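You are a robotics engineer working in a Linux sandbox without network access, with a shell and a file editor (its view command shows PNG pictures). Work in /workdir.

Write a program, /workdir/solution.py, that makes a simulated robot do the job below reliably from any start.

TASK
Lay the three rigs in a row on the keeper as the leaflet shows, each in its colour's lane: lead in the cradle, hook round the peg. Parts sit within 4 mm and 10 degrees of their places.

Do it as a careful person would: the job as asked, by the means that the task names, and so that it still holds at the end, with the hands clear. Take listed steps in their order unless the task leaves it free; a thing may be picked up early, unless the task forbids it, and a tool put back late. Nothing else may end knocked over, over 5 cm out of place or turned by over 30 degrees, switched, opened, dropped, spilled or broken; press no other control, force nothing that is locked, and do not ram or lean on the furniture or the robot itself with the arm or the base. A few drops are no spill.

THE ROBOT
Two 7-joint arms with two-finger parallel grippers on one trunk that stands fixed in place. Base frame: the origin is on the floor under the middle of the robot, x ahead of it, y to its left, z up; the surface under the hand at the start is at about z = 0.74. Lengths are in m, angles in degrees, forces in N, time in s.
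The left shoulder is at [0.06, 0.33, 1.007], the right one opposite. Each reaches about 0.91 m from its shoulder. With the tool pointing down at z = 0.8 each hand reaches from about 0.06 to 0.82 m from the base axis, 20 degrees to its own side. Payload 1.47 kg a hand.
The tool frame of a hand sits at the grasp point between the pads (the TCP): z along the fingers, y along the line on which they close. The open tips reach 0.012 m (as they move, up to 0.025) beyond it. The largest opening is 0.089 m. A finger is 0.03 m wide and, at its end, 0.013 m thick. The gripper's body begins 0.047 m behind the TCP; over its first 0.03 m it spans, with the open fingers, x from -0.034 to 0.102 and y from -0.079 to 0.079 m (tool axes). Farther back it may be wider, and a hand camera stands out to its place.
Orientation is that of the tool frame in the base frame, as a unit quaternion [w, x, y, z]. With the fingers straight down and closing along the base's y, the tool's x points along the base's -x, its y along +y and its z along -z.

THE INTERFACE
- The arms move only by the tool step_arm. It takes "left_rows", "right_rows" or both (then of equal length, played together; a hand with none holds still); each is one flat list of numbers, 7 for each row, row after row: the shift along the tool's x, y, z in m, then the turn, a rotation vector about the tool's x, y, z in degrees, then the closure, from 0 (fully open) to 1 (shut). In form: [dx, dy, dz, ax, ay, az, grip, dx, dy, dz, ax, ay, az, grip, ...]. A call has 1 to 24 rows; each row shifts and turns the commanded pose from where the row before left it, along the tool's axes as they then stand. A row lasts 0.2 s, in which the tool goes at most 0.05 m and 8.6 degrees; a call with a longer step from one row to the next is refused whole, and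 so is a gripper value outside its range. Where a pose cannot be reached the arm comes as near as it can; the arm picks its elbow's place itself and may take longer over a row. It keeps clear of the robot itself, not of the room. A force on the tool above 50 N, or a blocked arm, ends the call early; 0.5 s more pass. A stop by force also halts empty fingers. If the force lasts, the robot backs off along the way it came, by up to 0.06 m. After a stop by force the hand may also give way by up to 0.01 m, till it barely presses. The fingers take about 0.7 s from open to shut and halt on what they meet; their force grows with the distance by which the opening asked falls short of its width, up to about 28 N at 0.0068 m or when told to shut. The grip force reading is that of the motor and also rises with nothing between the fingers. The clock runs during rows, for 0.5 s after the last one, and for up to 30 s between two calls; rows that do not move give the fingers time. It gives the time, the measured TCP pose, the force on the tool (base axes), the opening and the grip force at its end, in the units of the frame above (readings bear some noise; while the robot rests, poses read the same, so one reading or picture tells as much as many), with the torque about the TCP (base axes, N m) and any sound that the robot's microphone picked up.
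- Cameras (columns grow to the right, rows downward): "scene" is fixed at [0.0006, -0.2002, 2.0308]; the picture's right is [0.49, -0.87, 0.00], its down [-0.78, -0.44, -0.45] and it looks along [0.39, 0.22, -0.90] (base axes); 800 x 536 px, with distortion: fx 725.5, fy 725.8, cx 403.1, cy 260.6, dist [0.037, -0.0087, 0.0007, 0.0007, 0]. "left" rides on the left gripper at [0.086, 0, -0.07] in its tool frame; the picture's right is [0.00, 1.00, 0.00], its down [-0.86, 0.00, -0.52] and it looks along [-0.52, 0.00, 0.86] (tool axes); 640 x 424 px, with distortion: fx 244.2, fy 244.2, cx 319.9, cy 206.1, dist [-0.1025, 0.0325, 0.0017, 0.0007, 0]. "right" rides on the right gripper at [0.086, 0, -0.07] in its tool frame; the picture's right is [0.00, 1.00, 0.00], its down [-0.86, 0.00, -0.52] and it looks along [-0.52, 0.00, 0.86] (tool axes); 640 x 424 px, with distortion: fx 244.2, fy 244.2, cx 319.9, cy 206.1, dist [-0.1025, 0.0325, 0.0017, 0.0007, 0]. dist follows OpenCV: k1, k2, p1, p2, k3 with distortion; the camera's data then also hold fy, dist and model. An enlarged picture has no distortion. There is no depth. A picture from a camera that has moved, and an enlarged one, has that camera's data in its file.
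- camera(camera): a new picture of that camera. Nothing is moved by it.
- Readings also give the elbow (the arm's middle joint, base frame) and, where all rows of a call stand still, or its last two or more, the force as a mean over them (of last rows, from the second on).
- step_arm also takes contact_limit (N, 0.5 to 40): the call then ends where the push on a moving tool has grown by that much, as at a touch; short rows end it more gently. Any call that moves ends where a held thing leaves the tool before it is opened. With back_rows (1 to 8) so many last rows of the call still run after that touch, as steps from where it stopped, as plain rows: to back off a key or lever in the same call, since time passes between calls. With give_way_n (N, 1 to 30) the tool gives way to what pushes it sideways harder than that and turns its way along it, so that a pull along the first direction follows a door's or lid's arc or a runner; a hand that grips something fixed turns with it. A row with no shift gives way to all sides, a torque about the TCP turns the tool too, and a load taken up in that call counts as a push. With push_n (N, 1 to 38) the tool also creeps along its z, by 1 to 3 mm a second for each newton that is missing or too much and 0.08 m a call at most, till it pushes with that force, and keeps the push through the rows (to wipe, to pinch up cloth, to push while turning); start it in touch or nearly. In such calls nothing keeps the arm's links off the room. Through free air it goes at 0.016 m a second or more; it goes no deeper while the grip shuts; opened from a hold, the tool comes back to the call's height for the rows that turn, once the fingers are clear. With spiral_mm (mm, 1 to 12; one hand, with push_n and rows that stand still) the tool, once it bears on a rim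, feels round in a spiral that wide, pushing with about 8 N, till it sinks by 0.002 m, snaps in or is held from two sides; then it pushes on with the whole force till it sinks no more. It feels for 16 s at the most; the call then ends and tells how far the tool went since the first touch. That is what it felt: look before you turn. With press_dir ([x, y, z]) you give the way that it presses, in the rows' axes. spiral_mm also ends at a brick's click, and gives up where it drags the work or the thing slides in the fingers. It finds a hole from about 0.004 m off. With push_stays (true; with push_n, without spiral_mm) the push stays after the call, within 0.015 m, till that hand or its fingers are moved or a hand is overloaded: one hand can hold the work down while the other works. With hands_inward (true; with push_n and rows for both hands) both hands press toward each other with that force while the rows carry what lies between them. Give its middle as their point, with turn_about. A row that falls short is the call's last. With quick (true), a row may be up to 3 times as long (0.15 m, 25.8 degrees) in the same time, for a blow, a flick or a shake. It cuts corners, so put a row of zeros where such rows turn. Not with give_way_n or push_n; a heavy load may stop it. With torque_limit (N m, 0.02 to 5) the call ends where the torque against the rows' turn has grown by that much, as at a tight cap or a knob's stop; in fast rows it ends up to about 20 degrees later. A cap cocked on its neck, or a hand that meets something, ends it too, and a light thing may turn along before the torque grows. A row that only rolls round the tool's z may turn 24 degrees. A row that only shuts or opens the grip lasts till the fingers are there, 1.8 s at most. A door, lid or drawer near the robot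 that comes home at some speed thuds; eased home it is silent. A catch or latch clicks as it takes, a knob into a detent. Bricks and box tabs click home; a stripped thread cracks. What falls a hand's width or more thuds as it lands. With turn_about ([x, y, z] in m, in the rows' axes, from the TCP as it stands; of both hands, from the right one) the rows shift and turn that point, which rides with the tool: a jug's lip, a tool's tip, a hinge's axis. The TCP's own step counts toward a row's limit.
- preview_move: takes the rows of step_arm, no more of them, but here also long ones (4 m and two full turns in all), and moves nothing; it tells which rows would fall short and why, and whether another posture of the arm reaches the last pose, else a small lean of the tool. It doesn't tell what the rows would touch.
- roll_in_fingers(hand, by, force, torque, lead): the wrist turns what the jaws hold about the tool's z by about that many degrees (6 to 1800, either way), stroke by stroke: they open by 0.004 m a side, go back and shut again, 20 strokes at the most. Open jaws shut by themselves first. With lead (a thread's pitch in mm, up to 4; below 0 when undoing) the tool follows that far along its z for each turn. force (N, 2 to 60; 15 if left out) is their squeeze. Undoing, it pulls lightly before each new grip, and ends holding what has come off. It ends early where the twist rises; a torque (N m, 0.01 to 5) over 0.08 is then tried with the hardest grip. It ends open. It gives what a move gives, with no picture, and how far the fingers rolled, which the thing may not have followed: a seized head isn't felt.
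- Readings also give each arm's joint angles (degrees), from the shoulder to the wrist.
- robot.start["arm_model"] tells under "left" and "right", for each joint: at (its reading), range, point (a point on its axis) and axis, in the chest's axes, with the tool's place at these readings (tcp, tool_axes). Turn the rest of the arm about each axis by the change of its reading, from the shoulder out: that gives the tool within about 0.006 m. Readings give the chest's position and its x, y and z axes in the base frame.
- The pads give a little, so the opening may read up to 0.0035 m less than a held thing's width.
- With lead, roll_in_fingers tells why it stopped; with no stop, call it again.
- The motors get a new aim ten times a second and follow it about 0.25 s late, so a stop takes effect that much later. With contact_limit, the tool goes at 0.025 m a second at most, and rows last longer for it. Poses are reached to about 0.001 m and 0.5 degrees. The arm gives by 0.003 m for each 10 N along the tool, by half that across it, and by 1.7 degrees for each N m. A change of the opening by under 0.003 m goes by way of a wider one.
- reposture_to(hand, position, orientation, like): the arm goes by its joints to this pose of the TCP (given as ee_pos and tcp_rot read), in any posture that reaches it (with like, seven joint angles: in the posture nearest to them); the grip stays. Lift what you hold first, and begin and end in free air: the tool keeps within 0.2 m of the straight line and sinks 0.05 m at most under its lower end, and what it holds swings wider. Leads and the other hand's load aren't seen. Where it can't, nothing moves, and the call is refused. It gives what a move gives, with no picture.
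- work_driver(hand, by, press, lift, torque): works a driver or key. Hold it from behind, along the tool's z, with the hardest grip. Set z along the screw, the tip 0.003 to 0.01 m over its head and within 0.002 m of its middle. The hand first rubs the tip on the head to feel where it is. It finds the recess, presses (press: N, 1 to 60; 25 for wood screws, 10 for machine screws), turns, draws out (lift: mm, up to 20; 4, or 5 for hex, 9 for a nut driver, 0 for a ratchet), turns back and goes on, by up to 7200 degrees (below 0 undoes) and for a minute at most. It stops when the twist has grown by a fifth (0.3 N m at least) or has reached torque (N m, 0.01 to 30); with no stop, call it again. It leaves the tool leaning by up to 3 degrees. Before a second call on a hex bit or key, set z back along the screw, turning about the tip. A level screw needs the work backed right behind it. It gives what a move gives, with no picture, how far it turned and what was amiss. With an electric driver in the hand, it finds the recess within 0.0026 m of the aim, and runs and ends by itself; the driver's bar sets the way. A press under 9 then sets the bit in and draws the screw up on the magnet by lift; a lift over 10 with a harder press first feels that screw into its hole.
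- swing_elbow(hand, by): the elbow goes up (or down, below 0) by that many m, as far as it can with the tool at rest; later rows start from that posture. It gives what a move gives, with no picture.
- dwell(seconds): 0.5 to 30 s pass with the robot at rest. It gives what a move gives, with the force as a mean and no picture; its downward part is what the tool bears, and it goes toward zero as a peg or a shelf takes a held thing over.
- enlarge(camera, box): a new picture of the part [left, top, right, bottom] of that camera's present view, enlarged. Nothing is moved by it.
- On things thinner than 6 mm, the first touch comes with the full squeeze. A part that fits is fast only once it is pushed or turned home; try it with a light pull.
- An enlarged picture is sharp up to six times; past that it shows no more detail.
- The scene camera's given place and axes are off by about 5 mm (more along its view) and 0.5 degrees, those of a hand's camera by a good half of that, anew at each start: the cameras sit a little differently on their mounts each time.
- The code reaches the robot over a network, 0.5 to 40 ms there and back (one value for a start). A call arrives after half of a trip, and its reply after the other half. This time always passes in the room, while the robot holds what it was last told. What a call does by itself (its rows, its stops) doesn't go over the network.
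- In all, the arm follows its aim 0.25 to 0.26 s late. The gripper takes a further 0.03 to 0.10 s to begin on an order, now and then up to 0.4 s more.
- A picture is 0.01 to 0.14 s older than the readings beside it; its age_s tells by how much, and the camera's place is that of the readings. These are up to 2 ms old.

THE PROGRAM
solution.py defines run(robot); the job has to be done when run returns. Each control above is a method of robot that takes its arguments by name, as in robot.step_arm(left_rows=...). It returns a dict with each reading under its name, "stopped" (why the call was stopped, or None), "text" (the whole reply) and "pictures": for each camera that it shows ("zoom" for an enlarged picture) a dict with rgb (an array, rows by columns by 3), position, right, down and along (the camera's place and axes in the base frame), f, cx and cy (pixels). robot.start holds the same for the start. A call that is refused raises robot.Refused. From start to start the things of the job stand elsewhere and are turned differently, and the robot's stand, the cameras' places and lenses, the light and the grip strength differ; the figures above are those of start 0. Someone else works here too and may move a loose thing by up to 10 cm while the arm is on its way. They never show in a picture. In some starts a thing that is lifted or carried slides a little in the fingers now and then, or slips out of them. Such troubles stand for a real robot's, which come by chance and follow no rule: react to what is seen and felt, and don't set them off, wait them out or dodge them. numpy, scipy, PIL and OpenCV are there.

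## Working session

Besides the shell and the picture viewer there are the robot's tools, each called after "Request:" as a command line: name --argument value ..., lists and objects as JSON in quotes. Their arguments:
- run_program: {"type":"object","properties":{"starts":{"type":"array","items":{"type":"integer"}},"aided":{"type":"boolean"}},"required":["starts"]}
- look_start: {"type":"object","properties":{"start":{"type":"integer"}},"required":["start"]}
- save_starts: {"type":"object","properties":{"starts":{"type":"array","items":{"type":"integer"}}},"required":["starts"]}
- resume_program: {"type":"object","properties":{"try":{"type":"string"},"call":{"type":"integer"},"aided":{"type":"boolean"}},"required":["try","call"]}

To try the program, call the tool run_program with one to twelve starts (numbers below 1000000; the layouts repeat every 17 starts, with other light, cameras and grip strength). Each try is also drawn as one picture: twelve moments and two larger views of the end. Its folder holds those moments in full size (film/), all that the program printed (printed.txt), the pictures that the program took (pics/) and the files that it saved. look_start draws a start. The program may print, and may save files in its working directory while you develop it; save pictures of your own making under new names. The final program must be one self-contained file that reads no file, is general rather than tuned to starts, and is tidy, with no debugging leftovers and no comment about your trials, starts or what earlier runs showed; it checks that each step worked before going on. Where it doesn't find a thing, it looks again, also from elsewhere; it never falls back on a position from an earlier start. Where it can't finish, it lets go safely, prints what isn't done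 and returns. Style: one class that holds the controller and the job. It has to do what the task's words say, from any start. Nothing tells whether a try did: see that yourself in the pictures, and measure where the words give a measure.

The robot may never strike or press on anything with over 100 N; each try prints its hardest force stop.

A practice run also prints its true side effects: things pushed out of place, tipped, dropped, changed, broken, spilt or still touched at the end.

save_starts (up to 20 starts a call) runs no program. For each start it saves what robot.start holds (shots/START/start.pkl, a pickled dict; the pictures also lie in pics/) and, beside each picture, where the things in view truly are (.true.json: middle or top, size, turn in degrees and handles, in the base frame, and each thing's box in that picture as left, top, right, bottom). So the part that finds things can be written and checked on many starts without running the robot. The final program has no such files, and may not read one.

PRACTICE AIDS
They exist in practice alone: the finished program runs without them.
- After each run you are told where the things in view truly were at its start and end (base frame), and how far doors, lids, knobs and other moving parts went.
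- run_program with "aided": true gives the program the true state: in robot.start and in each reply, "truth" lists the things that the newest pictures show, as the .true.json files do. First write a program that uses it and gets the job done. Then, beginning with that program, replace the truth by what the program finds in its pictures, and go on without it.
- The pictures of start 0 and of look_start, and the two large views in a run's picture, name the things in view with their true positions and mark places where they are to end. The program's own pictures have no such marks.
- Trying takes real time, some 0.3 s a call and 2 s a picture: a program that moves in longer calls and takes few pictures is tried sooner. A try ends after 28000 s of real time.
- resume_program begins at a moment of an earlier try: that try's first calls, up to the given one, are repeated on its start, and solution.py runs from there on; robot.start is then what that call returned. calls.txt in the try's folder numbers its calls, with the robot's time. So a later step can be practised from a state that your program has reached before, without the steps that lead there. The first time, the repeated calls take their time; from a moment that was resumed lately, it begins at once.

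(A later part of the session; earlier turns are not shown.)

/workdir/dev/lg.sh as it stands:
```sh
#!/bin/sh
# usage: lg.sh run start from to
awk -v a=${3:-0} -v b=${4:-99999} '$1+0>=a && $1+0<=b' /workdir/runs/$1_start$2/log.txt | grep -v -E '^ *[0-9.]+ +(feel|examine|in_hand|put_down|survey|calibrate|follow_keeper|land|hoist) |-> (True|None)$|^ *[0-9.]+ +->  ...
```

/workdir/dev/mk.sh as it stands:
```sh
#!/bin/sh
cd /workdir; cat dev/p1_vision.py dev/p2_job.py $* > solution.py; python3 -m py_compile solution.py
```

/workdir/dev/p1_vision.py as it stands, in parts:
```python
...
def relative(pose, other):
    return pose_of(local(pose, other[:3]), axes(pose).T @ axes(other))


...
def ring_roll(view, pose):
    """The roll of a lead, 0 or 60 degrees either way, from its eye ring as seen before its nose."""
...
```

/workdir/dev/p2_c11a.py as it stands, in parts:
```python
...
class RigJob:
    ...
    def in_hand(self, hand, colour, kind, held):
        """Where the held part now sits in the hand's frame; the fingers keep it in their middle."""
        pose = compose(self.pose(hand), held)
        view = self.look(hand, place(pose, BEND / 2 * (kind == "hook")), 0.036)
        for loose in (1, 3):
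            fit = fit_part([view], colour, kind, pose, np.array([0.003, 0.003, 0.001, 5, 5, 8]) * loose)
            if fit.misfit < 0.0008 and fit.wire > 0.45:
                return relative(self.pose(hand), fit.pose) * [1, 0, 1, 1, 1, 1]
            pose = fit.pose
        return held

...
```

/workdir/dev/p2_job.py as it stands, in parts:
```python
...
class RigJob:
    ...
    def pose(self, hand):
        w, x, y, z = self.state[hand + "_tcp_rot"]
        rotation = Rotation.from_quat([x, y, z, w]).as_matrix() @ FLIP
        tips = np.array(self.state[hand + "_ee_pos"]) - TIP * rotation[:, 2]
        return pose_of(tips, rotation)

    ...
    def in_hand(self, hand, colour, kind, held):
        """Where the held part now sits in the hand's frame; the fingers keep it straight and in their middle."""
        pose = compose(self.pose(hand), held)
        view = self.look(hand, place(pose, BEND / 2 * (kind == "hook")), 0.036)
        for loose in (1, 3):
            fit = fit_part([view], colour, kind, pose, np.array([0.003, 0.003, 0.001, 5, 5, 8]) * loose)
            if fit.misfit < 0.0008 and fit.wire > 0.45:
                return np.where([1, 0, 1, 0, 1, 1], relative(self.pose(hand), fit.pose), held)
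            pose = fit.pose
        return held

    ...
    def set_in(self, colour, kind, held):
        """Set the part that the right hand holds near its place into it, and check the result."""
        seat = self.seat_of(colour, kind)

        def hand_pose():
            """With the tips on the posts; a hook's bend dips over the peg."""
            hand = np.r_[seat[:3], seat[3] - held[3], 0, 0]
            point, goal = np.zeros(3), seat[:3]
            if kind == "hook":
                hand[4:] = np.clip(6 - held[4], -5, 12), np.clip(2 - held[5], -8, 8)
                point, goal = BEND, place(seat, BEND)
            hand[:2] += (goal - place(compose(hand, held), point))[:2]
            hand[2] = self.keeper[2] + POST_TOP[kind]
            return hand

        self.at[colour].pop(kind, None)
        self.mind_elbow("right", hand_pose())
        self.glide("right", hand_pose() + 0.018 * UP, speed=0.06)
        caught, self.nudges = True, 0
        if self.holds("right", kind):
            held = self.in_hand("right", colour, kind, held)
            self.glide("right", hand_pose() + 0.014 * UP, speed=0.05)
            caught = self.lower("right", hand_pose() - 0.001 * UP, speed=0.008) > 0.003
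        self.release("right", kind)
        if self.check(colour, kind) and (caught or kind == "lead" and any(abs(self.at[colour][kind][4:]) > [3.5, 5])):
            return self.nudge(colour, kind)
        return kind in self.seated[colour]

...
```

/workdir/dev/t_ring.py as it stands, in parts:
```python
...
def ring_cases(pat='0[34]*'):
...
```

```bash
cd /workdir && sed -n 1,330p dev/p1_vision.py
```

```text
"""Lay three fishing rigs on their keeper: each lead in its cradle, each hook round its peg.

A pose is [x, y, z, yaw, pitch, roll] in metres and degrees. A hook's frame sits in the middle of
its bead with x toward the bend, a lead's in its middle with x toward the eye. A hand's frame sits
between the finger tips with x toward its camera and z up the fingers. The keeper's frame sits on
the middle of the yellow stripe with x toward the blue lane and y toward the pegs.
"""
from itertools import combinations, product
from types import SimpleNamespace

import cv2
import numpy as np
from scipy.ndimage import map_coordinates
from scipy.optimize import least_squares
from scipy.sparse import coo_matrix
from scipy.sparse.csgraph import dijkstra
from scipy.spatial import cKDTree
from scipy.spatial.transform import Rotation

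LANES = {"red": -0.055, "yellow": 0.0, "blue": 0.055}
STRIPE = np.array([0.0077, 0.0798])     # half width and half length
PEG = np.array([0.0115, 0.1360])        # from the middle of its stripe
KEEPER_TOP = 0.752
PART_LEVEL = 0.754                      # about where the middle of a lying part is
RESTING_ROLL = 14.0                     # a lying hook leans on its point


def lathe(profile, sides):
    """Corner points of a body round the x axis, from (x, radius) pairs."""
    turn = np.arange(sides) * 2 * np.pi / sides
    return np.array([[x, r * np.cos(a), r * np.sin(a)] for x, r in profile for a in turn])


def hook_wire(bend=0.032, radius=0.012, point=0.019):
    """Points along the middle of the hook's wire, and its direction at each."""
    arc = np.radians(np.arange(0, 181, 15))
    line = np.array([[x, 0, 0] for x in np.arange(0.017, bend - 0.001, 0.003)]
                    + [[bend + radius * np.sin(a), radius * (np.cos(a) - 1), 0] for a in arc]
                    + [[x, -2 * radius, 0] for x in np.arange(bend - 0.003, point, -0.003)])
    return line, unit(np.gradient(line, axis=0))


def unit(vectors):
    return vectors / np.maximum(np.linalg.norm(vectors, axis=-1, keepdims=True), 1e-12)


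BODY = {"hook": lathe([(-0.0116, 0.004), (-0.008, 0.0069), (0.008, 0.0069), (0.0116, 0.004)], 24),
        "lead": lathe([(-0.0198, 0.006), (-0.014, 0.0091), (0.014, 0.0091), (0.0198, 0.006)], 6)}
AREA = {"hook": 290e-6, "lead": 620e-6}  # of the coloured body's outline
WIRE, WIRE_RUN = hook_wire()
OUTLINE = {"hook": np.vstack([BODY["hook"], WIRE]),
           "lead": np.linspace(BODY["lead"], BODY["lead"] * [-1, 1, 1], 7).reshape(-1, 3)}
QUARTER_TURN = np.array([[0, 1], [-1, 0]])
COMPASS = np.array([[np.cos(a), np.sin(a)] for a in np.arange(32) * np.pi / 16])
RING = np.array([[0.0226 + 0.002 * c, 0, 0.002 * s] for c, s in COMPASS])  # the lead's eye


# ---------------------------------------------------------------- geometry

def wrap(angle):
    return (angle + 180.0) % 360.0 - 180.0


def axes(pose):
    return Rotation.from_euler("ZYX", np.asarray(pose)[..., 3:], degrees=True).as_matrix()


def place(pose, points):
    """Points of a pose's frame, in the base frame."""
    return np.asarray(points) @ axes(pose).T + pose[:3]


def local(pose, points):
    """Points of the base frame, in a pose's frame."""
    return (np.asarray(points) - pose[:3]) @ axes(pose)


def pose_of(position, rotation):
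    return np.r_[position, Rotation.from_matrix(rotation).as_euler("ZYX", degrees=True)]


def compose(pose, inner):
    return pose_of(place(pose, inner[:3]), axes(pose) @ axes(inner))


def relative(pose, other):
    return pose_of(local(pose, other[:3]), axes(pose).T @ axes(other))


# ---------------------------------------------------------------- pictures

def make_view(picture, mount):
    """An enlarged (distortion-free) picture with its camera and its colour masks."""
    given = Rotation.from_matrix(np.array([picture["right"], picture["down"], picture["along"]]).T)
    view = SimpleNamespace(rgb=picture["rgb"], f=picture["f"], ridges=None,
                           centre=np.array([picture["cx"], picture["cy"]]),
                           given=(np.array(picture["position"]), given.as_matrix()))
    red, green, blue = cv2.split(np.log(cv2.GaussianBlur(view.rgb, (0, 0), 0.8) + np.float32(8)))
    warm, cool = red - green, green - blue
    view.masks = {"red": (warm > 0.55) & (cool < 0.5),
                  "yellow": (cool > 0.62) & (warm < 0.45) & (warm > -0.2),
                  "blue": (cool < -0.33) & (warm < -0.15),
                  "braid": (warm < -0.35) & (cool > 0.0)}
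    view.ignored = {colour: np.zeros(warm.shape, np.uint8) for colour in LANES}
    return remount(view, mount)


def remount(view, mount):
    """Correct a view's camera by the mount's error: a shift and a small turn in camera axes."""
    position, rotation = view.given
    view.position = position + rotation @ mount[:3]
    view.rotation = rotation @ Rotation.from_rotvec(mount[3:]).as_matrix()
    return view


def depth(view, points):
    return np.maximum((np.asarray(points) - view.position) @ view.rotation[:, 2], 1e-3)


def project(view, points):
    sideways = (np.asarray(points) - view.position) @ view.rotation[:, :2]
    return sideways / depth(view, points)[..., None] * view.f + view.centre


def rays(view, pixels):
    flat = (np.asarray(pixels, float) - view.centre) / view.f
    return unit(flat @ view.rotation[:, :2].T + view.rotation[:, 2])


def on_level(view, pixels, z):
    ray = rays(view, pixels)
    return view.position + ray * (z - view.position[2]) / np.minimum(ray[..., 2:], -1e-3)


def sample(image, pixels, outside=0):
    return map_coordinates(image, [pixels[..., 1], pixels[..., 0]], order=1, cval=outside)


def disc(radius):
    size = 2 * max(1, int(round(radius))) + 1
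    return cv2.getStructuringElement(cv2.MORPH_ELLIPSE, (size, size))


def silhouette(view, points):
    mask = np.zeros(view.rgb.shape[:2], np.uint8)
    corners = np.clip(project(view, points), -5000, 5000).round().astype(np.int32)
    return cv2.fillConvexPoly(mask, cv2.convexHull(corners), 1)


def contours(mask):
    found, _ = cv2.findContours(mask.astype(np.uint8), cv2.RETR_EXTERNAL, cv2.CHAIN_APPROX_NONE)
    return [c[:, 0] for c in found if len(c) >= 12]


def off_border(view, pixels, margin=2):
    size = np.array(view.rgb.shape[1::-1])
    return ((pixels >= margin) & (pixels < size - margin)).all(-1)


# ---------------------------------------------------------------- the keeper

def spot_keeper(view):
    """The keeper's rough pose from any two of its stripes, or None."""
    stripes = {colour: [] for colour in LANES}
    for colour in LANES:
        for contour in contours(cv2.morphologyEx(view.masks[colour].astype(np.uint8), cv2.MORPH_CLOSE, disc(3))):
            flat = on_level(view, contour, KEEPER_TOP)[:, :2].astype(np.float32)
            middle, size, _ = cv2.minAreaRect(flat)
            if abs(max(size) - 2 * STRIPE[1]) < 0.012 and abs(min(size) - 2 * STRIPE[0]) < 0.008:
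                stripes[colour].append(np.array(middle))
    for one, other in (("red", "blue"), ("red", "yellow"), ("yellow", "blue")):
        for start, end in product(stripes[one], stripes[other]):
            across = (end - start) / (LANES[other] - LANES[one])
            if abs(np.linalg.norm(across) - 1) < 0.1:
                yaw = np.degrees(np.arctan2(across[1], across[0]))
                return np.r_[start - LANES[one] * across, KEEPER_TOP, yaw, 0, 0]
    return None


def fit_keeper(views, mount, keeper, free):
    """Fit a camera's mount error and the keeper's pose, as far as named in free, to the stripes.

    Returns both, and the median misfit of the stripes' edges in metres.
    """
    def on_keeper(x, view, pixels):
        pose = keeper + np.r_[x[6:10], 0, 0]
        return local(pose, on_level(remount(view, mount + x[:6]), pixels, pose[2]))[:, :2]

    def misfits(x, edges):
        return np.concatenate([(np.abs(on_keeper(x, view, pixels) - [lane, 0]) - STRIPE).max(1)
                               - x[10] * depth(view, keeper[:3]) / view.f for view, pixels, lane in edges])

    def solve(residuals, x):
        return least_squares(lambda x: np.r_[np.ravel(residuals(x)), x / spread], x, x_scale=spread).x

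    spread = np.r_[[0.003] * 3, [0.006] * 3, [0.02, 0.02, 0.0005, 3.0], 1.0]
    for name, entries in (("mount", [0, 1, 2, 3, 4, 5, 8]), ("keeper", [6, 7, 8, 9])):
        spread[entries] *= 1.0 if name in free else 1e-3
    ends = np.array([[x, y, 0] for x in LANES.values() for y in (-STRIPE[1], STRIPE[1])])
    spotted = [(view, project(view, place(pose, ends)))
               for view, pose in zip(views, map(spot_keeper, views)) if pose is not None]
    x = solve(lambda x: [(on_keeper(x, *seen) - ends[:, :2]) / 0.002 for seen in spotted], np.zeros(11))
    edges = []
    for view, (colour, lane) in product(views, LANES.items()):
        pixels = np.vstack(contours(view.masks[colour]) + [np.zeros((0, 2))])[::4]
        pixels = pixels[off_border(view, pixels)]
        edges.append((view, pixels[np.abs(misfits(x, [(view, pixels, lane)])) < 0.015], lane))
    if sum(len(pixels) for _, pixels, _ in edges) < 150:
        return mount, keeper, np.inf
    for scatter in (0.008, 0.003, 0.001, 0.0005, 0.0003, 0.0003):
        weights = 1 / (1 + (misfits(x, edges) / scatter) ** 2) / 0.0006
        x = solve(lambda x: misfits(x, edges) * weights, x)
    return mount + x[:6], keeper + np.r_[x[6:10], 0, 0], np.median(np.abs(misfits(x, edges)))


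def ignore_keeper(view, keeper):
    """Mark the keeper's stripes and pegs, so that they are not taken for parts."""
    margin = 0.001 + 0.006 * depth(view, keeper[:3])
    corners = np.array([[x, y, 0] for x in (-1, 1) for y in (-1, 1)]) * np.r_[STRIPE + margin, 0]
    peg = np.array([np.r_[PEG + (0.010 + margin) * way, z] for way in COMPASS for z in (0.005, 0.015)])
    for colour, lane in LANES.items():
        for points in (corners, peg):
            points = place(keeper, points + [lane, 0, 0])
            if depth(view, points).min() > 0.02:
                view.ignored[colour] |= silhouette(view, points)


# ---------------------------------------------------------------- the parts

def body_mask(view, colour, scale):
    """A colour's pixels off the keeper's markings, with the gaps under braid and wire closed."""
    mask = (view.masks[colour] & (view.ignored[colour] == 0)).astype(np.uint8)
    mask = cv2.morphologyEx(mask, cv2.MORPH_OPEN, disc(0.0006 * scale))
    return cv2.morphologyEx(mask, cv2.MORPH_CLOSE, disc(0.0018 * scale))


def blobs(view, colour, near):
    """Compact patches of a colour: ray, place and true area if flat, and whether a marking cuts them."""
    found, markings = [], cv2.dilate(view.ignored[colour], disc(2))
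    for contour in contours(body_mask(view, colour, view.f / depth(view, near))):
        middle, size, _ = cv2.minAreaRect(contour)
        cut = markings[contour[:, 1], contour[:, 0]].mean() > 0.15
        if max(size) < (10 if cut else 4) * min(size) and off_border(view, contour).all():
            ray, spot = rays(view, middle), on_level(view, middle, PART_LEVEL)
            area = cv2.contourArea(contour) + len(contour) / 2
            area *= (depth(view, spot) / view.f) ** 2 * (ray @ view.rotation[:, 2])
            found.append(SimpleNamespace(origin=view.position, ray=ray, spot=spot, area=area, cut=cut))
    return found


def triangulate(sightings):
    """The point nearest to the blobs' rays, and how far the worst ray passes from it."""
    across = [np.eye(3) - np.outer(s.ray, s.ray) for s in sightings]
    point = np.linalg.lstsq(sum(across), sum(a @ s.origin for a, s in zip(across, sightings)),
                            rcond=None)[0]
    return point, max(np.linalg.norm(a @ (point - s.origin)) for a, s in zip(across, sightings))


def extents(view, colour, region, scale):
    """How far a colour reaches within a region in each compass direction, in pixels.

    Also tells for each direction whether that end is in plain view.
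    """
    pixels = np.vstack(contours(body_mask(view, colour, scale) & region) + [np.zeros((0, 2), int)])
    if len(pixels) == 0:
        return np.full(len(COMPASS), -1e6), np.zeros(len(COMPASS), bool)
    ends = pixels[(pixels @ COMPASS.T).argmax(0)]
    unknown = cv2.dilate(view.ignored[colour] | (1 - region), disc(3))
    plain = off_border(view, ends) & (unknown[ends[:, 1], ends[:, 0]] == 0)
    return (ends * COMPASS).sum(1) + 0.5, plain


def extent_misfit(view, seen, points, scale):
    """Seen less modelled extents in metres; a hidden end only counts where it sticks out."""
    reach, plain = seen
    misfit = (reach - (project(view, points) @ COMPASS.T).max(-2)) / scale
    return np.where(plain, misfit, np.maximum(misfit, 0))


RIDGE_SCALE = 2500.0    # pixels per metre in the ridge maps
RIDGE_TURNS = 12


def ridge_maps(view, middle):
    """For each direction, how much each spot round a hook looks like the middle of a bare wire."""
    zoom = RIDGE_SCALE * depth(view, middle) / view.f
    size = int(0.14 * RIDGE_SCALE)
    shift = size / 2 - project(view, middle) * zoom
    smooth = cv2.GaussianBlur(np.log(view.rgb + np.float32(20)), (0, 0), max(0.7, 0.6 / zoom))
    coloured = np.any(list(view.masks.values()), axis=0).astype(np.float32)
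    image, coloured = (cv2.warpAffine(source, np.c_[zoom * np.eye(2), shift], (size, size),
                                      borderMode=cv2.BORDER_REPLICATE) for source in (smooth, coloured))
    bare = 1 - cv2.dilate(coloured, disc(2))
    gx, gy = (cv2.Sobel(image, cv2.CV_32F, dx, 1 - dx, scale=1 / 8) * bare[..., None] for dx in (1, 0))
    xx, xy, yy = (gx * gx).sum(2), (gx * gy).sum(2), (gy * gy).sum(2)
    grid = np.mgrid[-5:6, -5:6].astype(np.float32)
    maps = []
    for angle in np.arange(RIDGE_TURNS) * np.pi / RIDGE_TURNS:
        c, s = np.float32(np.cos(angle)), np.float32(np.sin(angle))
        crosswise = np.maximum(xx * s * s - 2 * xy * c * s + yy * c * c, 0)
        edge = np.maximum(np.sqrt(crosswise) - np.sqrt(np.maximum(xx + yy - crosswise, 0)), 0)
        edge /= edge + 0.05
        along, across = grid[1] * c + grid[0] * s, grid[0] * c - grid[1] * s
        kernel = np.exp(-0.5 * ((along / 4) ** 2 + (across / 0.9) ** 2)).round(3)
        edge = cv2.filter2D(edge, -1, kernel / kernel.sum())
        bands = [cv2.warpAffine(edge, np.float32([[1, 0, -s * offset], [0, 1, c * offset]]), edge.shape[::-1])
                 for offset in (2.3, -2.3, 7, -7)]
        maps.append(np.minimum(bands[0], bands[1]) - (bands[2] + bands[3]) / 4)
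    return SimpleNamespace(maps=np.array(maps) * (1 - coloured), zoom=zoom, shift=shift, middle=middle)


def ridge_strength(view, middle, pixels, runs):
    """The ridge maps at these pixels, for wire running in these picture directions."""
    if view.ridges is None or np.linalg.norm(view.ridges.middle - middle) > 0.012:
        view.ridges = ridge_maps(view, middle)
    turn = np.round(np.arctan2(runs[..., 1], runs[..., 0]) / np.pi * RIDGE_TURNS) % RIDGE_TURNS
    at = pixels * view.ridges.zoom + view.ridges.shift
    turn = np.broadcast_to(turn, at.shape[:-1])
    return map_coordinates(view.ridges.maps, [turn, at[..., 1], at[..., 0]], order=1)


def trace_wire(view, pose, scale, span):
    """Where the wire is seen beside its modelled points: pixels, normals and weights."""
    pixels = project(view, place(pose, WIRE))
    runs = unit(project(view, place(pose, WIRE + 0.001 * WIRE_RUN)) - pixels)
    normals = runs @ QUARTER_TURN
    offsets = np.linspace(-span, span, 41) * scale
    across = pixels[:, None] + offsets[:, None] * normals[:, None]
    profile = ridge_strength(view, pose[:3], across, runs[:, None])
    peak = profile.max(1)
```

```bash
cd /workdir && sed -n 330,608p dev/p1_vision.py; cat dev/p3_debug.py; cat dev/t_ring.py
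```

```text
    peak = profile.max(1)
    top = np.maximum(profile - 0.7 * peak[:, None], 0) + 1e-9
    pixels = pixels + (top @ offsets / top.sum(1))[:, None] * normals
    return pixels, normals, np.clip(peak / 0.2, 0, 1)


def search_turn(views, colour, kind, middle):
    """The best of many orientations for a part with this middle."""
    poses = np.array([[*middle, yaw, pitch, 0] for yaw in range(0, 360, 4)
                      for pitch in range(-32, 33, 8)], float)
    cost = 0.1 * (poses[:, 4] / 30) ** 2
    for view in views:
        scale = view.f / depth(view, middle)
        around = np.linalg.norm(BODY[kind], axis=1).max() + 0.004
        ball = middle + around * COMPASS @ view.rotation[:, :2].T
        seen = extents(view, colour, silhouette(view, ball), scale)
        misfit = extent_misfit(view, seen, BODY[kind] @ axes(poses).transpose(0, 2, 1) + middle, scale)
        shift = misfit @ COMPASS * 2 / len(COMPASS)
        cost += np.abs(misfit - shift @ COMPASS.T).mean(1) / 0.002
    if kind == "lead":
        return poses[cost.argmin()]
    likely, rolls = np.argsort(cost)[:300], np.arange(-165, 181, 15)
    poses, cost = np.repeat(poses[likely], len(rolls), 0), np.repeat(cost[likely], len(rolls))
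    poses[:, 5] = np.tile(rolls, len(likely))
    turned = axes(poses).transpose(0, 2, 1)
    for view in views:
        scale = view.f / depth(view, middle)
        pixels = project(view, WIRE @ turned + middle)
        runs = project(view, (WIRE + 0.001 * WIRE_RUN) @ turned + middle) - pixels
        # Wire that is foreshortened, or that hides the other leg, is worth less.
        apart = np.abs(((pixels[:, -1] - pixels[:, 0]) @ QUARTER_TURN * unit(runs[:, 0])).sum(1)) / scale
        worth = np.linalg.norm(runs, axis=2) / (0.001 * scale) * np.clip(0.4 + apart / 0.015, 0, 1)[:, None]
        cost -= (worth * (np.minimum(ridge_strength(view, middle, pixels, runs), 0.2) - 0.03)).mean(1) / 0.05
    return poses[cost.argmin()]


def search_wire(view, colour, near):
    """The likeliest pose of a hook lying flat round a place, also with its bead on a like colour."""
    steps = np.arange(-0.036, 0.0361, 0.0012)
    shifts = np.array([[x, y, 0] for x in steps for y in steps])
    coloured = sample(view.masks[colour].astype(np.float32), project(view, near + shifts)) > 0.5
    shifts = np.vstack([shifts[coloured], np.zeros(3)])
    best, most = None, -np.inf
    for yaw, roll in product(range(0, 360, 5), (RESTING_ROLL, 180 - RESTING_ROLL)):
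        pose = np.r_[near, yaw, 0, roll]
        wire = place(pose, WIRE)
        runs = project(view, place(pose, WIRE + 0.001 * WIRE_RUN)) - project(view, wire)
        scores = np.minimum(ridge_strength(view, near, project(view, wire + shifts[:, None]), runs), 0.2).mean(1)
        if scores.max() > most:
            best, most = pose + np.r_[shifts[scores.argmax()], 0, 0, 0], scores.max()
    return best


def fit_part(views, colour, kind, pose, spread=(0.01, 0.01, 0.003, 30, 15, 30)):
    """Refine a part's pose, which is known to about spread, on its outline and its wire.

    Returns the pose with the outline's misfit in metres and the share of wire that was seen.
    """
    prior = pose
    scales = [view.f / depth(view, pose[:3]) for view in views]

    def misfits(pose):
        body, wire = place(pose, BODY[kind]), place(pose, WIRE)
        return (np.concatenate([extent_misfit(view, seen, body, scale)
                                for view, seen, scale in zip(views, outlines, scales)]),
                np.array([((project(view, wire) - pixels) * normals).sum(1) * weights / scale
                          for view, (pixels, normals, weights), scale in zip(views, traces, scales)]))

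    def residuals(pose):
        outline, wire = misfits(pose)
        return np.r_[outline / 0.0005, wire.ravel() / 0.0004, (pose - prior) / spread]

    for span in (0.005, 0.003, 0.002):
        outlines = [extents(view, colour, cv2.dilate(silhouette(view, place(pose, BODY[kind])),
                                                     disc(span * scale)), scale)
                    for view, scale in zip(views, scales)]
        traces = [trace_wire(view, pose, scale, span) for view, scale in zip(views, scales)
                  if kind == "hook"]
        pose = least_squares(residuals, pose, loss="soft_l1", x_scale=[0.001] * 3 + [2] * 3).x
    outline, wire = misfits(pose)
    plain = np.concatenate([seen[1] for seen in outlines])
    shares = [np.mean(weights * (np.abs(off) < 0.001)) for (_, _, weights), off in zip(traces, wire)]
    coloured = all(sample(view.masks[colour].astype(np.float32), project(view, place(pose, BODY[kind] / 2))).mean()
                   > 0.6 for view in views)
    unseen = 0.0 if coloured and min(shares, default=0) > 0.7 else np.inf
    return SimpleNamespace(pose=pose, wire=min(shares, default=1.0), views=len(views),
                           misfit=np.abs(outline[plain]).mean() if plain.mean() > 0.25 else unseen)


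def eye_likeness(view, pose):
    """How much the front of this lead pose shows a metal eye with the braid at it, and no wire that runs past."""
    scale = view.f / depth(view, pose[:3])
    grey = cv2.GaussianBlur(np.log(view.rgb.mean(2, dtype=np.float32) + 20), (0, 0), 0.0002 * scale)
    edges = np.minimum(np.hypot(*np.gradient(grey)) * 0.001 * scale, 0.6)
    coloured, braid = np.any([view.masks[colour] for colour in LANES], axis=0), view.masks["braid"]
    edges *= cv2.dilate(coloured.astype(np.uint8), disc(0.0007 * scale)) == 0
    wire = edges * (cv2.dilate(braid.astype(np.uint8), disc(0.0007 * scale)) == 0)
    patch = np.concatenate([COMPASS * r * scale for r in np.linspace(0.15, 1, 8)])
    eye, *flanks = project(view, place(pose, [[0.0232, y, 0] for y in (0, -0.0065, 0.0065)]))
    return (sample(edges, eye + 0.0025 * patch).mean()
            + min(sample(braid.astype(np.float32), eye + 0.007 * patch).mean(), 0.05)
            - sum(sample(wire, flank + 0.0025 * patch).mean() for flank in flanks))


def ring_roll(view, pose):
    """The roll of a lead, 0 or 60 degrees either way, from its eye ring as seen before its nose."""
    scale = view.f / depth(view, pose[:3])
    nose = cv2.erode(silhouette(view, place(pose, BODY["lead"])), disc(0.0005 * scale)) > 0
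    pixels = np.argwhere(nose & ~view.masks["braid"])[:, ::-1]
    pixels = pixels[np.linalg.norm(pixels - project(view, place(pose, RING.mean(0))), axis=1) < 0.004 * scale]
    image = cv2.GaussianBlur(np.log(view.rgb + np.float32(20)), (0, 0), 0.0001 * scale)
    tint = np.ptp(image, axis=2)
    metal = tint[pixels[:, 1], pixels[:, 0]] < 0.6 * np.median(tint[nose])
    wire = 0.0007 * scale

    def likeness(ring):
        cover = cKDTree(ring).query(pixels)[0] < wire
        ends = ring[(ring @ COMPASS.T).argmax(0)]
        step = np.linalg.norm([sample(image[..., channel], ends + 0.75 * wire * COMPASS)
                               - sample(image[..., channel], ends + 1.25 * wire * COMPASS)
                               for channel in range(3)], axis=0)
        return (cover & metal).sum() / ((cover | metal).sum() + 1) + 2 * np.mean(step / (step + 0.2))

    rings = {roll: project(view, place(pose + [0, 0, 0, 0, 0, roll], RING)) for roll in (0, 60, -60)}
    shifts = np.array(list(product(np.linspace(-0.001, 0.001, 11), repeat=2))) * scale
    return max(rings, key=lambda roll: max(likeness(rings[roll] + shift) for shift in shifts))


def find_part(views, colour, kind, near):
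    """A part's pose from close views with no knowledge of how it is turned, or None."""
    def oddness(blob):
        size = np.log(blob.area / AREA[kind])
        return max(size, -size / (3 if blob.cut else 1)) + np.linalg.norm((blob.spot - near)[:2]) / 0.06

    sightings = [min(blobs(view, colour, near), key=oddness, default=None) for view in views]
    if any(blob is None or oddness(blob) > 1.6 for blob in sightings):
        return None
    if len(views) > 1 and not any(blob.cut for blob in sightings):
        middle = triangulate(sightings)[0]
    else:
        middle = np.mean([on_level(view, project(view, blob.spot), near[2])
                          for view, blob in zip(views, sightings)], axis=0)
    fit = fit_part(views, colour, kind, search_turn(views, colour, kind, middle))
    if kind == "lead":
        other_way = compose(fit.pose, np.array([0, 0, 0, 180.0, 0, 0]))
        fit.eye = sum(eye_likeness(view, fit.pose) - eye_likeness(view, other_way) for view in views)
        if fit.eye < 0:
            fit.pose, fit.eye = other_way, -fit.eye
    return fit


def measure_part(views, colour, kind, expected, favour=0.0):
    """The best fit of a part round an expected pose, or None, and whether it can be trusted.

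    In the choice between fits, one that is rolled as expected gains favour.
    """
    def worth(fit):
        return fit.wire + (fit.misfit < 0.0007 and abs(fit.pose[4]) < 35) - 0.15 * (fit.views == 1)

    def tries():
        if kind == "hook":
            yield fit_part(views, colour, kind, expected)
        yield find_part(views, colour, kind, expected[:3])
        if kind == "hook":
            pose = search_wire(views[-1], colour, expected[:3])
            yield fit_part(views, colour, kind, pose)
        if max(map(worth, fits), default=0) < 1.55:
            # A hook that creeps fits the last view only, and a lead on its stripe may stand out in just one.
            singles = [find_part(views[-1:], colour, kind, expected[:3]),
                       find_part(views[:1], colour, kind, expected[:3]) if kind == "lead" else
                       fit_part(views[-1:], colour, kind, pose, (0.01, 0.01, 0.001, 30, 5, 10))]
            yield from (fit for fit in singles if fit is not None and abs(fit.pose[2] - expected[2]) < 0.005)

    fits = []
    for fit in filter(None, tries()):
        fits.append(fit)
        if worth(fit) > 1.8:
            break
    best = max(fits, key=lambda fit: worth(fit) + favour * (abs(wrap(fit.pose[5] - expected[5])) < 30), default=None)
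    return best, best is not None and worth(best) > 1.55


def match_parts(views, colour, known):
    """Add rough poses of a rig's missing parts, from patches at table height in two overviews."""
    seen = [blobs(view, colour, on_level(view, np.array(view.rgb.shape[1::-1]) / 2, PART_LEVEL))
            for view in views]
    patches = []
    for i, j in combinations(reversed(range(len(views))), 2):
        for pair in product(seen[i], seen[j]):
            point, miss = triangulate(pair)
            small, large = sorted(blob.area for blob in pair)
            if (miss < 0.004 and -0.02 < point[2] - PART_LEVEL < 0.028 and pair[0].ray @ pair[1].ray < 0.99
                    and small > AREA["hook"] / 2 and large < 2 * min(small, AREA["lead"])
                    and all(np.linalg.norm(point - patch.point) > 0.012 for patch in patches)
                    and all(np.linalg.norm(point - pose[:3]) > 0.03 for pose in known.values())):
                patches.append(SimpleNamespace(point=point, area=large, views=[views[i], views[j]]))
    found, best = dict(known), 0.3
    for patch in [] if "hook" in known else patches:
        fit = find_part(patch.views, colour, "hook", patch.point) if patch.area < 1.6 * AREA["hook"] else None
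        if fit is not None and fit.wire > best:
            found["hook"], best = fit.pose, fit.wire
    others = [p for p in patches if "hook" not in found or np.linalg.norm(p.point - found["hook"][:3]) > 0.012]
    if others and "lead" not in known:
        patch = min(others, key=lambda patch: abs(np.log(patch.area / AREA["lead"])))
        fit = find_part(patch.views, colour, "lead", patch.point)
        found["lead"] = np.r_[patch.point, 0, 0, 0] if fit is None else fit.pose
    return found


def loose_end(view, colour, near):
    """A pose for the fingers round the slimmest end that sticks out of a heap of a colour, or None."""
    pixels = np.argwhere(body_mask(view, colour, view.f / depth(view, near)))[:, ::-1]
    points = on_level(view, pixels, near[2])[:, :2] - near[:2]
    points = points[np.linalg.norm(points, axis=1) < 0.04]
    if len(points) < AREA["hook"] / 2 * (view.f / depth(view, near)) ** 2:
        return None
    along, across = points @ COMPASS.T, points @ (COMPASS @ QUARTER_TURN).T
    across = np.ma.masked_where(along < along.max(0) - 0.014, across)
    best = (across.max(0) - across.min(0)).argmin()
    frame = np.r_[near, best * 360 / len(COMPASS), 0, 0]
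    return np.r_[place(frame, [along[:, best].max() + 0.002, across[:, best].mean(), 0]), frame[3:]]


def green_lines(view):
    """For each pixel on a thin line, how much greener it is than what lies beside that line."""
    red, green, _ = cv2.split(np.log(cv2.GaussianBlur(view.rgb.astype(np.float32), (0, 0), 0.7) + 20))
    return cv2.morphologyEx(green - red, cv2.MORPH_TOPHAT, disc(3))


def trace_braid(view, ends):
    """The pixels of the braid between two points: the cheapest way along thin green lines and under parts."""
    line = green_lines(view)
    line = np.clip((line - np.median(line)) / 0.08, 0, 1)
    line[np.any([view.masks[colour] for colour in LANES], axis=0)] = 0.6
    cost = (1 + 12 * (1 - line) ** 2).ravel()
    index = np.arange(line.size).reshape(line.shape)
    links = ((index[:-1], index[1:], 1), (index[:, :-1], index[:, 1:], 1),
             (index[:-1, :-1], index[1:, 1:], 1.4), (index[1:, :-1], index[:-1, 1:], 1.4))
    one, other, length = np.hstack([np.broadcast_arrays(a.ravel(), b.ravel(), c) for a, b, c in links])
    one, other = one.astype(int), other.astype(int)
    graph = coo_matrix((length * (cost[one] + cost[other]) / 2, (one, other)), shape=(line.size,) * 2)
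    columns, rows = np.clip(project(view, ends), 0, np.array(line.shape[::-1]) - 1).astype(int).T
    detour = dijkstra(graph.tocsr(), directed=False, indices=index[rows, columns]).sum(0)
    return np.argwhere((detour < detour.min() + 8).reshape(line.shape))[:, ::-1]


def meets_braid(view, braid, hook):
    """Whether a hook with this pose touches a braid's pixels, or nearly."""
    outline = project(view, place(hook, OUTLINE["hook"]))
    return cKDTree(braid).query(outline)[0].min() < 0.004 * view.f / depth(view, hook[:3])


def is_fouled(view, kind, pose):
    """Whether braid runs over a hook, or under a lead, so that lifting the rig would hitch it round."""
    hook = np.vstack([np.linspace([-0.009, 0, 0], WIRE[0], 9, endpoint=False), WIRE])
    flanks = [np.linspace([-0.02, y, -0.008], [0.02, y, -0.008], 20) for y in (-0.013, 0.013)]
    braid = (view.masks["braid"] if kind == "hook" else green_lines(view) > 0.12).astype(np.float32)
    return all(sample(braid, project(view, place(pose, np.linspace(line[:-1], line[1:], 10, False)))).sum() > 1
               for line in ([hook] if kind == "hook" else flanks))


def clutter_map(views, keeper):
    """A function that tells how many edges lie round a line between two points of the keeper's frame."""
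    step, half = 0.002, 0.8
    xs = np.arange(-half, half, step)
    grid = place(keeper, np.stack([*np.meshgrid(xs, xs, indexing="ij"), np.zeros((len(xs),) * 2)], -1))
    maps = []
    for view in views:
        image = cv2.GaussianBlur(np.log(view.rgb + np.float32(20)), (0, 0), 0.8)
        edges = np.linalg.norm(np.gradient(image, axis=(0, 1)), axis=(0, 3)) > 0.06
        edges = edges + 3.0 * np.any([view.masks[colour] for colour in LANES], axis=0)
        maps.append(sample(edges, project(view, grid), outside=1))
    spread = cv2.GaussianBlur(np.min(maps, axis=0), (0, 0), 0.022 / step)

    def clutter(ends):
        at = ((np.linspace(*ends, 5) + half) / step).astype(int)
        return spread[at[:, 0], at[:, 1]] @ [4, 1, 1, 1, 2]

    return clutter


# ================= development only =================
import functools, pickle, time as _time, traceback
np.set_printoptions(precision=4, suppress=True, linewidth=200)
CAP = 2400
_log = open("log.txt", "w"); _job = None; _depth = [0]; _truth = {}; _n = [0]
def _p(*a): print(f"{_job.state['clock']:6.1f}", " " * _depth[0], *a, file=_log, flush=True)
def _f(x):
    if isinstance(x, np.ndarray) and x.shape == (6,): return "[%.4f %.4f %.4f %.1f %.1f %.1f]" % tuple(x)
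    if isinstance(x, SimpleNamespace) and hasattr(x, "misfit"): return f"{_f(x.pose)} m{x.misfit*1000:.2f} w{x.wire:.2f}" + (f" e{x.eye:.2f}" if hasattr(x, "eye") else "")
    if isinstance(x, tuple): return " ".join(_f(y) for y in x)
    if isinstance(x, (str, float, int, bool, type(None))): return str(x)
    if isinstance(x, np.ndarray) and x.size in (2, 3): return str(x)
    return "."
def _tr(colour, kind):
    t = _truth.get(colour + (" beaded hook" if kind == "hook" else " lead weight"))
    if not t: return ""
    a = np.radians(t["yaw"]); c = np.array(t["centre"])
    if kind == "hook": c = c + 0.0122 * np.array([np.cos(a), np.sin(a), 0]) - 0.0092 * np.array([-np.sin(a), np.cos(a), 0]) * np.cos(np.radians(t["tilt"]))
    return f"TRUE {c.round(4)} {wrap(t['yaw'] + 180):.0f} t{t['tilt']}"
def _wrap(name):
    fn = getattr(RigJob, name)
    def w(self, *a, **k):
        _p(name, *[_f(x) for x in a]); _depth[0] += 1
        try: r = fn(self, *a, **k)
        finally: _depth[0] -= 1
        _p(" ->", _f(r) if name != "survey" else {k: _f(v) for k, v in self.at[a[0]].items()}); return r
    setattr(RigJob, name, w)
for _m in "draw_back tease drag feel calibrate survey examine in_hand pick put_down hoist land fetch seat_hook set_in check shift rub nudge roll_over seat_lead abandon follow_keeper".split():
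    if hasattr(RigJob, _m): _wrap(_m)
_look = RigJob.look
def _look2(self, hand, point, half):
    if self.state['clock'] > CAP: raise TimeoutError
    v = _look(self, hand, point, half); _n[0] += 1; v.n = _n[0]
    t = _rep[0].get("truth") or []; t = t["things"] if isinstance(t, dict) else t
    _truth.update({x["name"]: x for x in t})
    pickle.dump((_rep[0]["pictures"]["zoom"], self.mount.get(hand), self.keeper, t, self.pose(hand)), open(f"v{v.n:03d}.pkl", "wb"))
    return v
RigJob.look = _look2
_fit = fit_part
def fit_part(views, colour, kind, pose, *a):
    r = _fit(views, colour, kind, pose, *a)
    if depth(views[0], pose[:3]) < 0.3:
        _p("fit", [v.n for v in views], colour, kind, _f(r), _tr(colour, kind))
        for v in views:
            im = v.rgb[..., ::-1].copy()
            cv2.polylines(im, [cv2.convexHull(np.clip(project(v, place(r.pose, BODY[kind])), -5000, 5000).round().astype(np.int32))], True, (255, 0, 255), 1)
            for u in np.clip(project(v, place(r.pose, WIRE)), -5000, 5000) if kind == "hook" else []: cv2.circle(im, tuple(int(x) for x in u.round()), 2, (0, 255, 0), -1)
            cv2.imwrite(f"v{v.n:03d}.jpg", im)
    return r
_fk = fit_keeper
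def fit_keeper(views, *a):
    r = _fk(views, *a); _p("keeper", views[-1].n, _f(r[1]), (r[0][:3] * 1000).round(1), np.degrees(r[0][3:]).round(2), f"{r[2]*1000:.2f}", _truth.get("rig keeper", {}).get("centre")); return r
for _m in ("follow", "reposture"):
    def _mk(fn, name):
        def w(self, hand, path, *a, **k):
            r = fn(self, hand, path, *a, **k); end = np.atleast_2d(path)[-1]; d = self.pose(hand) - end
            q = self.state[hand + "_joint angles"]
            if self.state["stopped"] or (name == "follow" and np.linalg.norm(d[:3]) > 0.003) or abs(q[2]) > 50 or (hand == "right" and self.crowding(hand, [self.pose(hand)], q[2]) > 0.062):
                _p(name, hand, str(self.state["stopped"]).split(": ")[-1][:22], _f(self.pose(hand)), "off", (d[:3] * 1000).round(1), "F", self.state[hand + "_contact_force"], "w", self.state[hand + "_width"], "J3", q[2], "cr %.3f" % self.crowding(hand, [self.pose(hand)], q[2]))
            return r
        return w
    setattr(RigJob, _m, _mk(getattr(RigJob, _m), _m))
_rep = [None]
class _Spy:
    def __init__(s, r): s._r = r
    def __getattr__(s, n): return getattr(s._r, n)
    def enlarge(s, **k): _rep[0] = s._r.enlarge(**k); return _rep[0]
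def run(robot):
    global _job
    _job = RigJob(_Spy(robot))
    try: TEST(_job) if "TEST" in globals() else _job.run()
    except Exception: _p(traceback.format_exc()); print("EXCEPTION")
    print("t", _job.state["clock"], "pics", _n[0], {c: sorted(s) for c, s in _job.seated.items()})
_rr = ring_roll
def ring_roll(view, pose):
    r = _rr(view, pose); _p("RING", view.n, r, _tr(_col[0], "lead")); return r
_col = [None]; _lay = RigJob.lay
def _lay2(self, colour): _col[0] = colour; return _lay(self, colour)
RigJob.lay = _lay2
for _m in ("keeper_layout", "free_layout"):
    def _mk2(fn, name):
        def w(self, *a):
            r = fn(self, *a); _p("layout", name[:4], _f(a), "way %.0f" % np.degrees(np.arctan2(r[1][1], r[1][0])), r[0].round(3), _f(r[2])); return r
        return w
    setattr(RigJob, _m, _mk2(getattr(RigJob, _m), _m))
_ly = meets_braid
_ub = is_fouled
def is_fouled(view, kind, hook):
    r = _ub(view, kind, hook)
    if r: _p("FOUL" if kind == "hook" else "ACROSS", view.n)
    return r
def meets_braid(view, braid, hook):
    r = _ly(view, braid, hook); _p("ON", view.n, "hook" if r else "[]")
    im = view.rgb[..., ::-1].copy(); im[braid[:, 1], braid[:, 0]] = (255, 0, 255)
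    for u in project(view, place(hook, WIRE)): cv2.circle(im, tuple(int(x) for x in u.round()), 1, (0, 255, 0), -1)
    cv2.imwrite(f"v{view.n:03d}.jpg", im); return r
import sys,re,glob,pickle,cv2,numpy as np,os
exec(open('/workdir/dev/p1_vision.py').read())
def ring_cases(pat='0[34]*'):
  for f in sorted(glob.glob(f'/workdir/runs/{pat}_start*/log.txt')):
    L=open(f).read().split('\n'); d=f[:-8]
    for i,l in enumerate(L):
        g=re.match(r' *[\d.]+ +RING (\d+) (-?\d+) TRUE.* t(\d+)',l)
        if not g: continue
        n=int(g[1])
        if not os.path.exists(f'{d}/v{n:03d}.pkl'): continue
        pic,mount,keeper,t,hp=pickle.load(open(f'{d}/v{n:03d}.pkl','rb'))
        fit=[re.search(r'fit \[[\d, ]+\] (\w+) lead \[([^]]*)\]',m) for m in L[max(0,i-8):i]]; fit=[x for x in fit if x]
        if not fit: continue
        fp=np.array([float(x) for x in fit[-1][2].split()])
        h=re.search(r'-> \[([^]]*)\]',L[i-1]); inhand=bool(h)
        pose=compose(hp,np.array([float(x) for x in h[1].split()])) if h else fp
        yield SimpleNamespace(name=d.split('/')[-1].replace('start','')+f' {n}',view=make_view(pic,mount),pose=pose,fit=fp,colour=fit[-1][1],said=int(g[2]),tilt=int(g[3]),inhand=inhand,hp=hp)
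if __name__=='__main__':
    ims=[]
    for c in ring_cases('040'):
        if c.name.startswith('040_358') and int(c.name.split()[1]) in (18,27,192,155):
            im=c.view.rgb[...,::-1].copy()
            for p,col in((c.pose,(255,0,255)),(c.fit,(255,255,0))):
                cv2.polylines(im,[cv2.convexHull(project(c.view,place(p,BODY['lead'])).round().astype(np.int32))],True,col,1)
                cv2.polylines(im,[project(c.view,place(p,RING)).round().astype(np.int32)],True,col,1)
            print(c.name,relative(c.pose,c.fit).round(4)); ims.append(cv2.resize(im,(640,424)))
    cv2.imwrite('/tmp/m.png',np.vstack([np.hstack(ims[:2]),np.hstack(ims[2:])]))
```

```bash
cd /workdir && cat > /tmp/t1.py <<'E'
import sys; sys.path.insert(0,'/workdir/dev')
from t_ring import *
from multiprocessing import Pool
from collections import Counter, defaultdict
cs=[c for c in ring_cases('0[34]*') if c.inhand and int(c.name[:3])>=35]
def f(i):
    c=cs[i]
    return ring_roll(c.view,c.pose),ring_roll(c.view,c.fit)
with Pool(8) as p: rs=p.map(f,range(len(cs)))
cnt=Counter(); ys=defaultdict(list)
for c,(a,b) in zip(cs,rs):
    t=c.tilt%180; up=min(t,180-t)<25
    cnt[('up' if up else 'askew', 'pose', (a==0)==up)]+=1; cnt[('up' if up else 'askew','fit',(b==0)==up)]+=1
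    ys[c.name.split()[0]].append(relative(c.hp,c.fit)[1])
    if (b==0)!=up or a!=b: print(c.name,c.tilt,a,b,relative(c.pose,c.fit).round(4))
print(sorted(cnt.items()))
print({k:round(np.median(v)*1000,1) for k,v in ys.items()})
E
nproc; time python3 /tmp/t1.py; grep -m3 keeper runs/040_start358/log.txt
```

```text
2
038_303 18 0 60 0 [-1.000e-04 -1.300e-03 -0.000e+00 -1.997e-01 -4.980e-02  1.690e-02]
040_341 75 60 -60 60 [ 0.000e+00  1.700e-03 -2.000e-04 -4.611e-01 -3.980e-02 -1.560e-02]
040_358 27 60 60 -60 [ 0.0000e+00 -1.3000e-03 -0.0000e+00 -1.3202e+00 -1.9900e-02 -1.0640e-01]
040_358 36 180 60 0 [ 1.0000e-04 -9.0000e-04  0.0000e+00 -2.0063e+00 -2.1560e-01 -1.3970e-01]
040_358 45 120 60 -60 [ 0.0000e+00 -9.0000e-04  1.0000e-04 -2.1438e+00 -2.0920e-01 -3.8700e-02]
040_358 63 0 60 0 [ 0.0000e+00 -1.0000e-03 -1.0000e-04 -1.7314e+00 -4.1200e-02 -8.5700e-02]
040_358 81 180 60 0 [ 0.0000e+00 -8.0000e-04 -0.0000e+00 -2.2033e+00 -2.1200e-01 -1.3660e-01]
040_358 99 0 60 0 [-0.     -0.0014 -0.     -0.8246 -0.0352 -0.0058]
040_358 146 60 60 -60 [ 0.0000e+00 -1.1000e-03 -1.0000e-04 -1.4166e+00  5.9500e-02 -8.8800e-02]
040_358 155 120 -60 60 [ 0.     -0.0015 -0.     -1.0201 -0.0051 -0.06  ]
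040_358 166 60 60 -60 [ 0.0000e+00 -8.0000e-04  1.0000e-04 -2.2609e+00 -1.3780e-01 -7.3700e-02]
040_358 192 180 -60 0 [-0.000e+00 -1.200e-03 -1.000e-04 -8.163e-01  1.740e-02 -5.520e-02]
040_358 201 120 60 -60 [ 0.000e+00 -1.300e-03 -1.000e-04 -9.212e-01  9.310e-02 -6.920e-02]
040_358 219 1 60 0 [ 0.000e+00 -1.300e-03  4.000e-04 -1.094e+00  9.600e-03 -5.080e-02]
040_358 228 60 60 -60 [ 1.0000e-04 -1.4000e-03 -1.0000e-04 -1.1168e+00 -5.4500e-02 -3.2900e-02]
040_358 237 120 -60 60 [ 0.     -0.0016 -0.     -1.1183  0.0275 -0.0701]
[(('askew', 'fit', True), 71), (('askew', 'pose', True), 71), (('up', 'fit', True), 78), (('up', 'pose', False), 7), (('up', 'pose', True), 71)]
{'038_203': np.float64(-0.6), '038_297': np.float64(-0.6), '038_298': np.float64(0.2), '038_299': np.float64(-0.7), '038_300': np.float64(-0.3), '038_301': np.float64(-1.0), '038_302': np.float64(0.5), '038_303': np.float64(-1.0), '038_304': np.float64(0.1), '038_305': np.float64(0.1), '038_309': np.float64(0.9), '038_326': np.float64(0.7), '040_326': np.float64(0.5), '040_341': np.float64(1.2), '040_343': np.float64(-0.5), '040_346': np.float64(-0.8), '040_350': np.float64(0.6), '040_351': np.float64(-0.8), '040_353': np.float64(0.3), '040_354': np.float64(-0.1), '040_358': np.float64(-1.3), '040_360': np.float64(-0.3), '040_377': np.float64(-0.9), '040_394': np.float64(-0.8)}
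  26.4   keeper 6 [0.5044 -0.3298 0.7519 -0.6 0.0 0.0] [ 3.3 -1.3 -2.8] [-0.17 -0.58  0.42] 0.13 [0.51, -0.33, 0.753]
  76.3   follow_keeper .
  76.3    keeper 12 [0.5070 -0.3276 0.7519 -0.6 0.0 0.0] [ 3.3 -1.3 -2.8] [-0.17 -0.58  0.42] 0.22 [0.51, -0.33, 0.753]
real	3m53.587s
user	7m21.097s
sys	0m4.172s
```

```bash
cd /workdir && W=200 dev/lg.sh 040 377 1130 1400
```

```text
1134 fit [108, 109] blue lead [.6041 -.3769 .7470 305.8 -1.3 0.2] m0.09 w1.00 TRUE [ .602 -.375 .748] 126 t180
1134 pick right blue lead [.6041 -.3769 .7470 125.8 1.3 -0.2] .004
1140 -> [.0004 .0000 .0040 0.0 0.7 0.1] None
1143 fit [110] blue lead [.6032 -.3763 .7876 125.3 -2.8 -1.4] m0.22 w1.00 TRUE [ .601 -.375 .788] 126 t180
1144 RING 111 0 TRUE [ .601 -.375 .788] 126 t180
1152 set_in blue lead [.0004 .0000 .0040 0.0 0.7 0.1]
1156 fit [112] blue lead [.5103 -.3978 .7879 90.7 -2.9 -1.7] m0.31 w1.00 TRUE [ 0.51 -.396 .788] 90 t179
1160 fol touch [.5092 -.3997 .7639 90.3 -0.2 -0.0] off [0.1 0.7 0.9] F [0.1, 0.0, 0.2] w .0184 J3 -13.6 cr .050
1164 check blue lead
1169 fit [113, 114] blue lead [.5092 -.3994 .7608 89.1 -0.2 0.6] m0.14 w1.00 TRUE [ .508 -.397 0.76 ] 89 t180
1169 seat_hook blue
1180 fit [115, 116] blue hook [.5983 -.1695 .7469 39.5 -0.5 14.1] m0.14 w1.00 TRUE [ .5979 -.1697 .745 ] 39 t14
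1180 pick right blue hook [.5983 -.1695 .7469 39.5 -0.5 14.1] .002
1187 -> [-.0001 .0000 .0015 0.0 -0.3 7.1] None
1201 set_in blue hook [-.0001 .0000 .0015 0.0 -0.3 7.1]
1203 fit [117] blue hook [.5095 -.1757 .7810 91.4 3.1 4.5] m0.69 w0.91 TRUE [ .5089 -.1762 0.78 ] 90 t6
1207 fol touch [.5088 -.1756 .7641 90.6 9.0 -7.6] off [0.5 0. 3.2] F [0.3, 0.8, 1.4] w .0137 J3 -6.9 cr .000
1210 check blue hook
1215 fit [118, 119] blue hook [.5091 -.1765 .7589 91.5 -1.0 -9.4] m0.17 w1.00 TRUE [ .5082 -.1764 .761 ] 91 t12
1215 nudge blue hook
1217 rub right hook [.5091 -.1765 .7589 91.5 -1.0 -9.4] [.0001 .0008 0. ] 9.27525481119882
1220 fol touch [.5096 -.1772 .7650 90.3 -0.2 -0.0] off [ 0.6 -0.5 3.1] F [0.4, -0.9, 0.1] w 0.0 J3 -2.4 cr .000
1224 check blue hook
1229 fit [120, 121] blue hook [.5091 -.1764 .7587 91.3 -0.5 -9.6] m0.15 w1.00 TRUE [ .5092 -.1764 .761 ] 91 t11
1229 check blue lead
1237 fit [122, 123] blue lead [.5092 -.3995 .7607 89.1 -0.4 1.1] m0.13 w1.00 TRUE [ .508 -.397 0.76 ] 89 t180
1237 check red lead
1247 fit [124, 125] red lead [.3987 -.3996 .7612 269.0 0.3 -1.1] m0.14 w1.00 TRUE [ .398 -.398 0.76 ] 89 t0
1247 check red hook
1256 fit [126, 127] red hook [.3991 -.1763 .7604 90.6 -0.2 -5.0] m0.22 w0.91 TRUE [ .3988 -.1762 .759 ] 90 t0
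1256 check yellow lead
1268 fit [128, 129] yellow lead [.4543 -.3996 .7604 90.1 0.9 0.2] m0.13 w1.00 TRUE [ .454 -.397 0.76 ] 90 t180
1268 check yellow hook
1278 fit [130, 131] yellow hook [.4535 -.1757 .7599 90.5 0.0 -3.6] m0.24 w0.91 TRUE [ .4528 -.1762 .759 ] 90 t0
1278 check blue lead
1288 fit [132, 133] blue lead [.5092 -.4002 .7599 89.1 0.5 0.6] m0.14 w1.00 TRUE [ .508 -.397 0.76 ] 89 t180
1288 check blue hook
1297 fit [134, 135] blue hook [.5093 -.1764 .7589 91.3 -0.9 -9.2] m0.16 w1.00 TRUE [ .5092 -.1764 .761 ] 91 t11
```

```bash
cd /workdir && python3 - <<'E'
s=open('dev/p2_job.py').read()
s=s.replace('''        """Where the held part now sits in the hand's frame; the fingers keep it straight and in their middle."""''','''        """Where the held part is now seen, in the hand's frame."""''')
s=s.replace('''                return np.where([1, 0, 1, 0, 1, 1], relative(self.pose(hand), fit.pose), held)''','''                return relative(self.pose(hand), fit.pose)''')
s=s.replace('''            held = self.in_hand("right", colour, kind, held)
''','''            # The fingers keep the part straight and in their middle.
            held = np.where([1, 0, 1, 0, 1, 1], self.in_hand("right", colour, kind, held), held)
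''')
open('dev/p2_job.py','w').write(s)
E
cat dev/raw.py; python3 dev/raw.py 040_377 117 118 119 120 121 126 127 130 131
```

```text
# raw views side by side: raw.py out run n [n ...]
import sys,pickle,cv2,numpy as np
ims=[]
run=sys.argv[1]
for a in sys.argv[2:]:
    if '_' in a: run=a; continue
    r,s=run.split('_')
    p=pickle.load(open(f'/workdir/runs/{r}_start{s}/v{int(a):03d}.pkl','rb'))[0]['rgb'][...,::-1]
    p=cv2.resize(p,(900,int(900*p.shape[0]/p.shape[1])),interpolation=cv2.INTER_CUBIC)[:596]
    p=np.pad(p,((0,596-p.shape[0]),(0,0),(0,0))).copy()
    cv2.putText(p,f'{run} {a}',(5,20),0,0.6,(0,255,255),2); ims.append(p)
if len(ims)%2: ims.append(np.zeros_like(ims[0]))
cv2.imwrite('/tmp/m.png',np.vstack([np.hstack(ims[i:i+2]) for i in range(0,len(ims),2)]))
```

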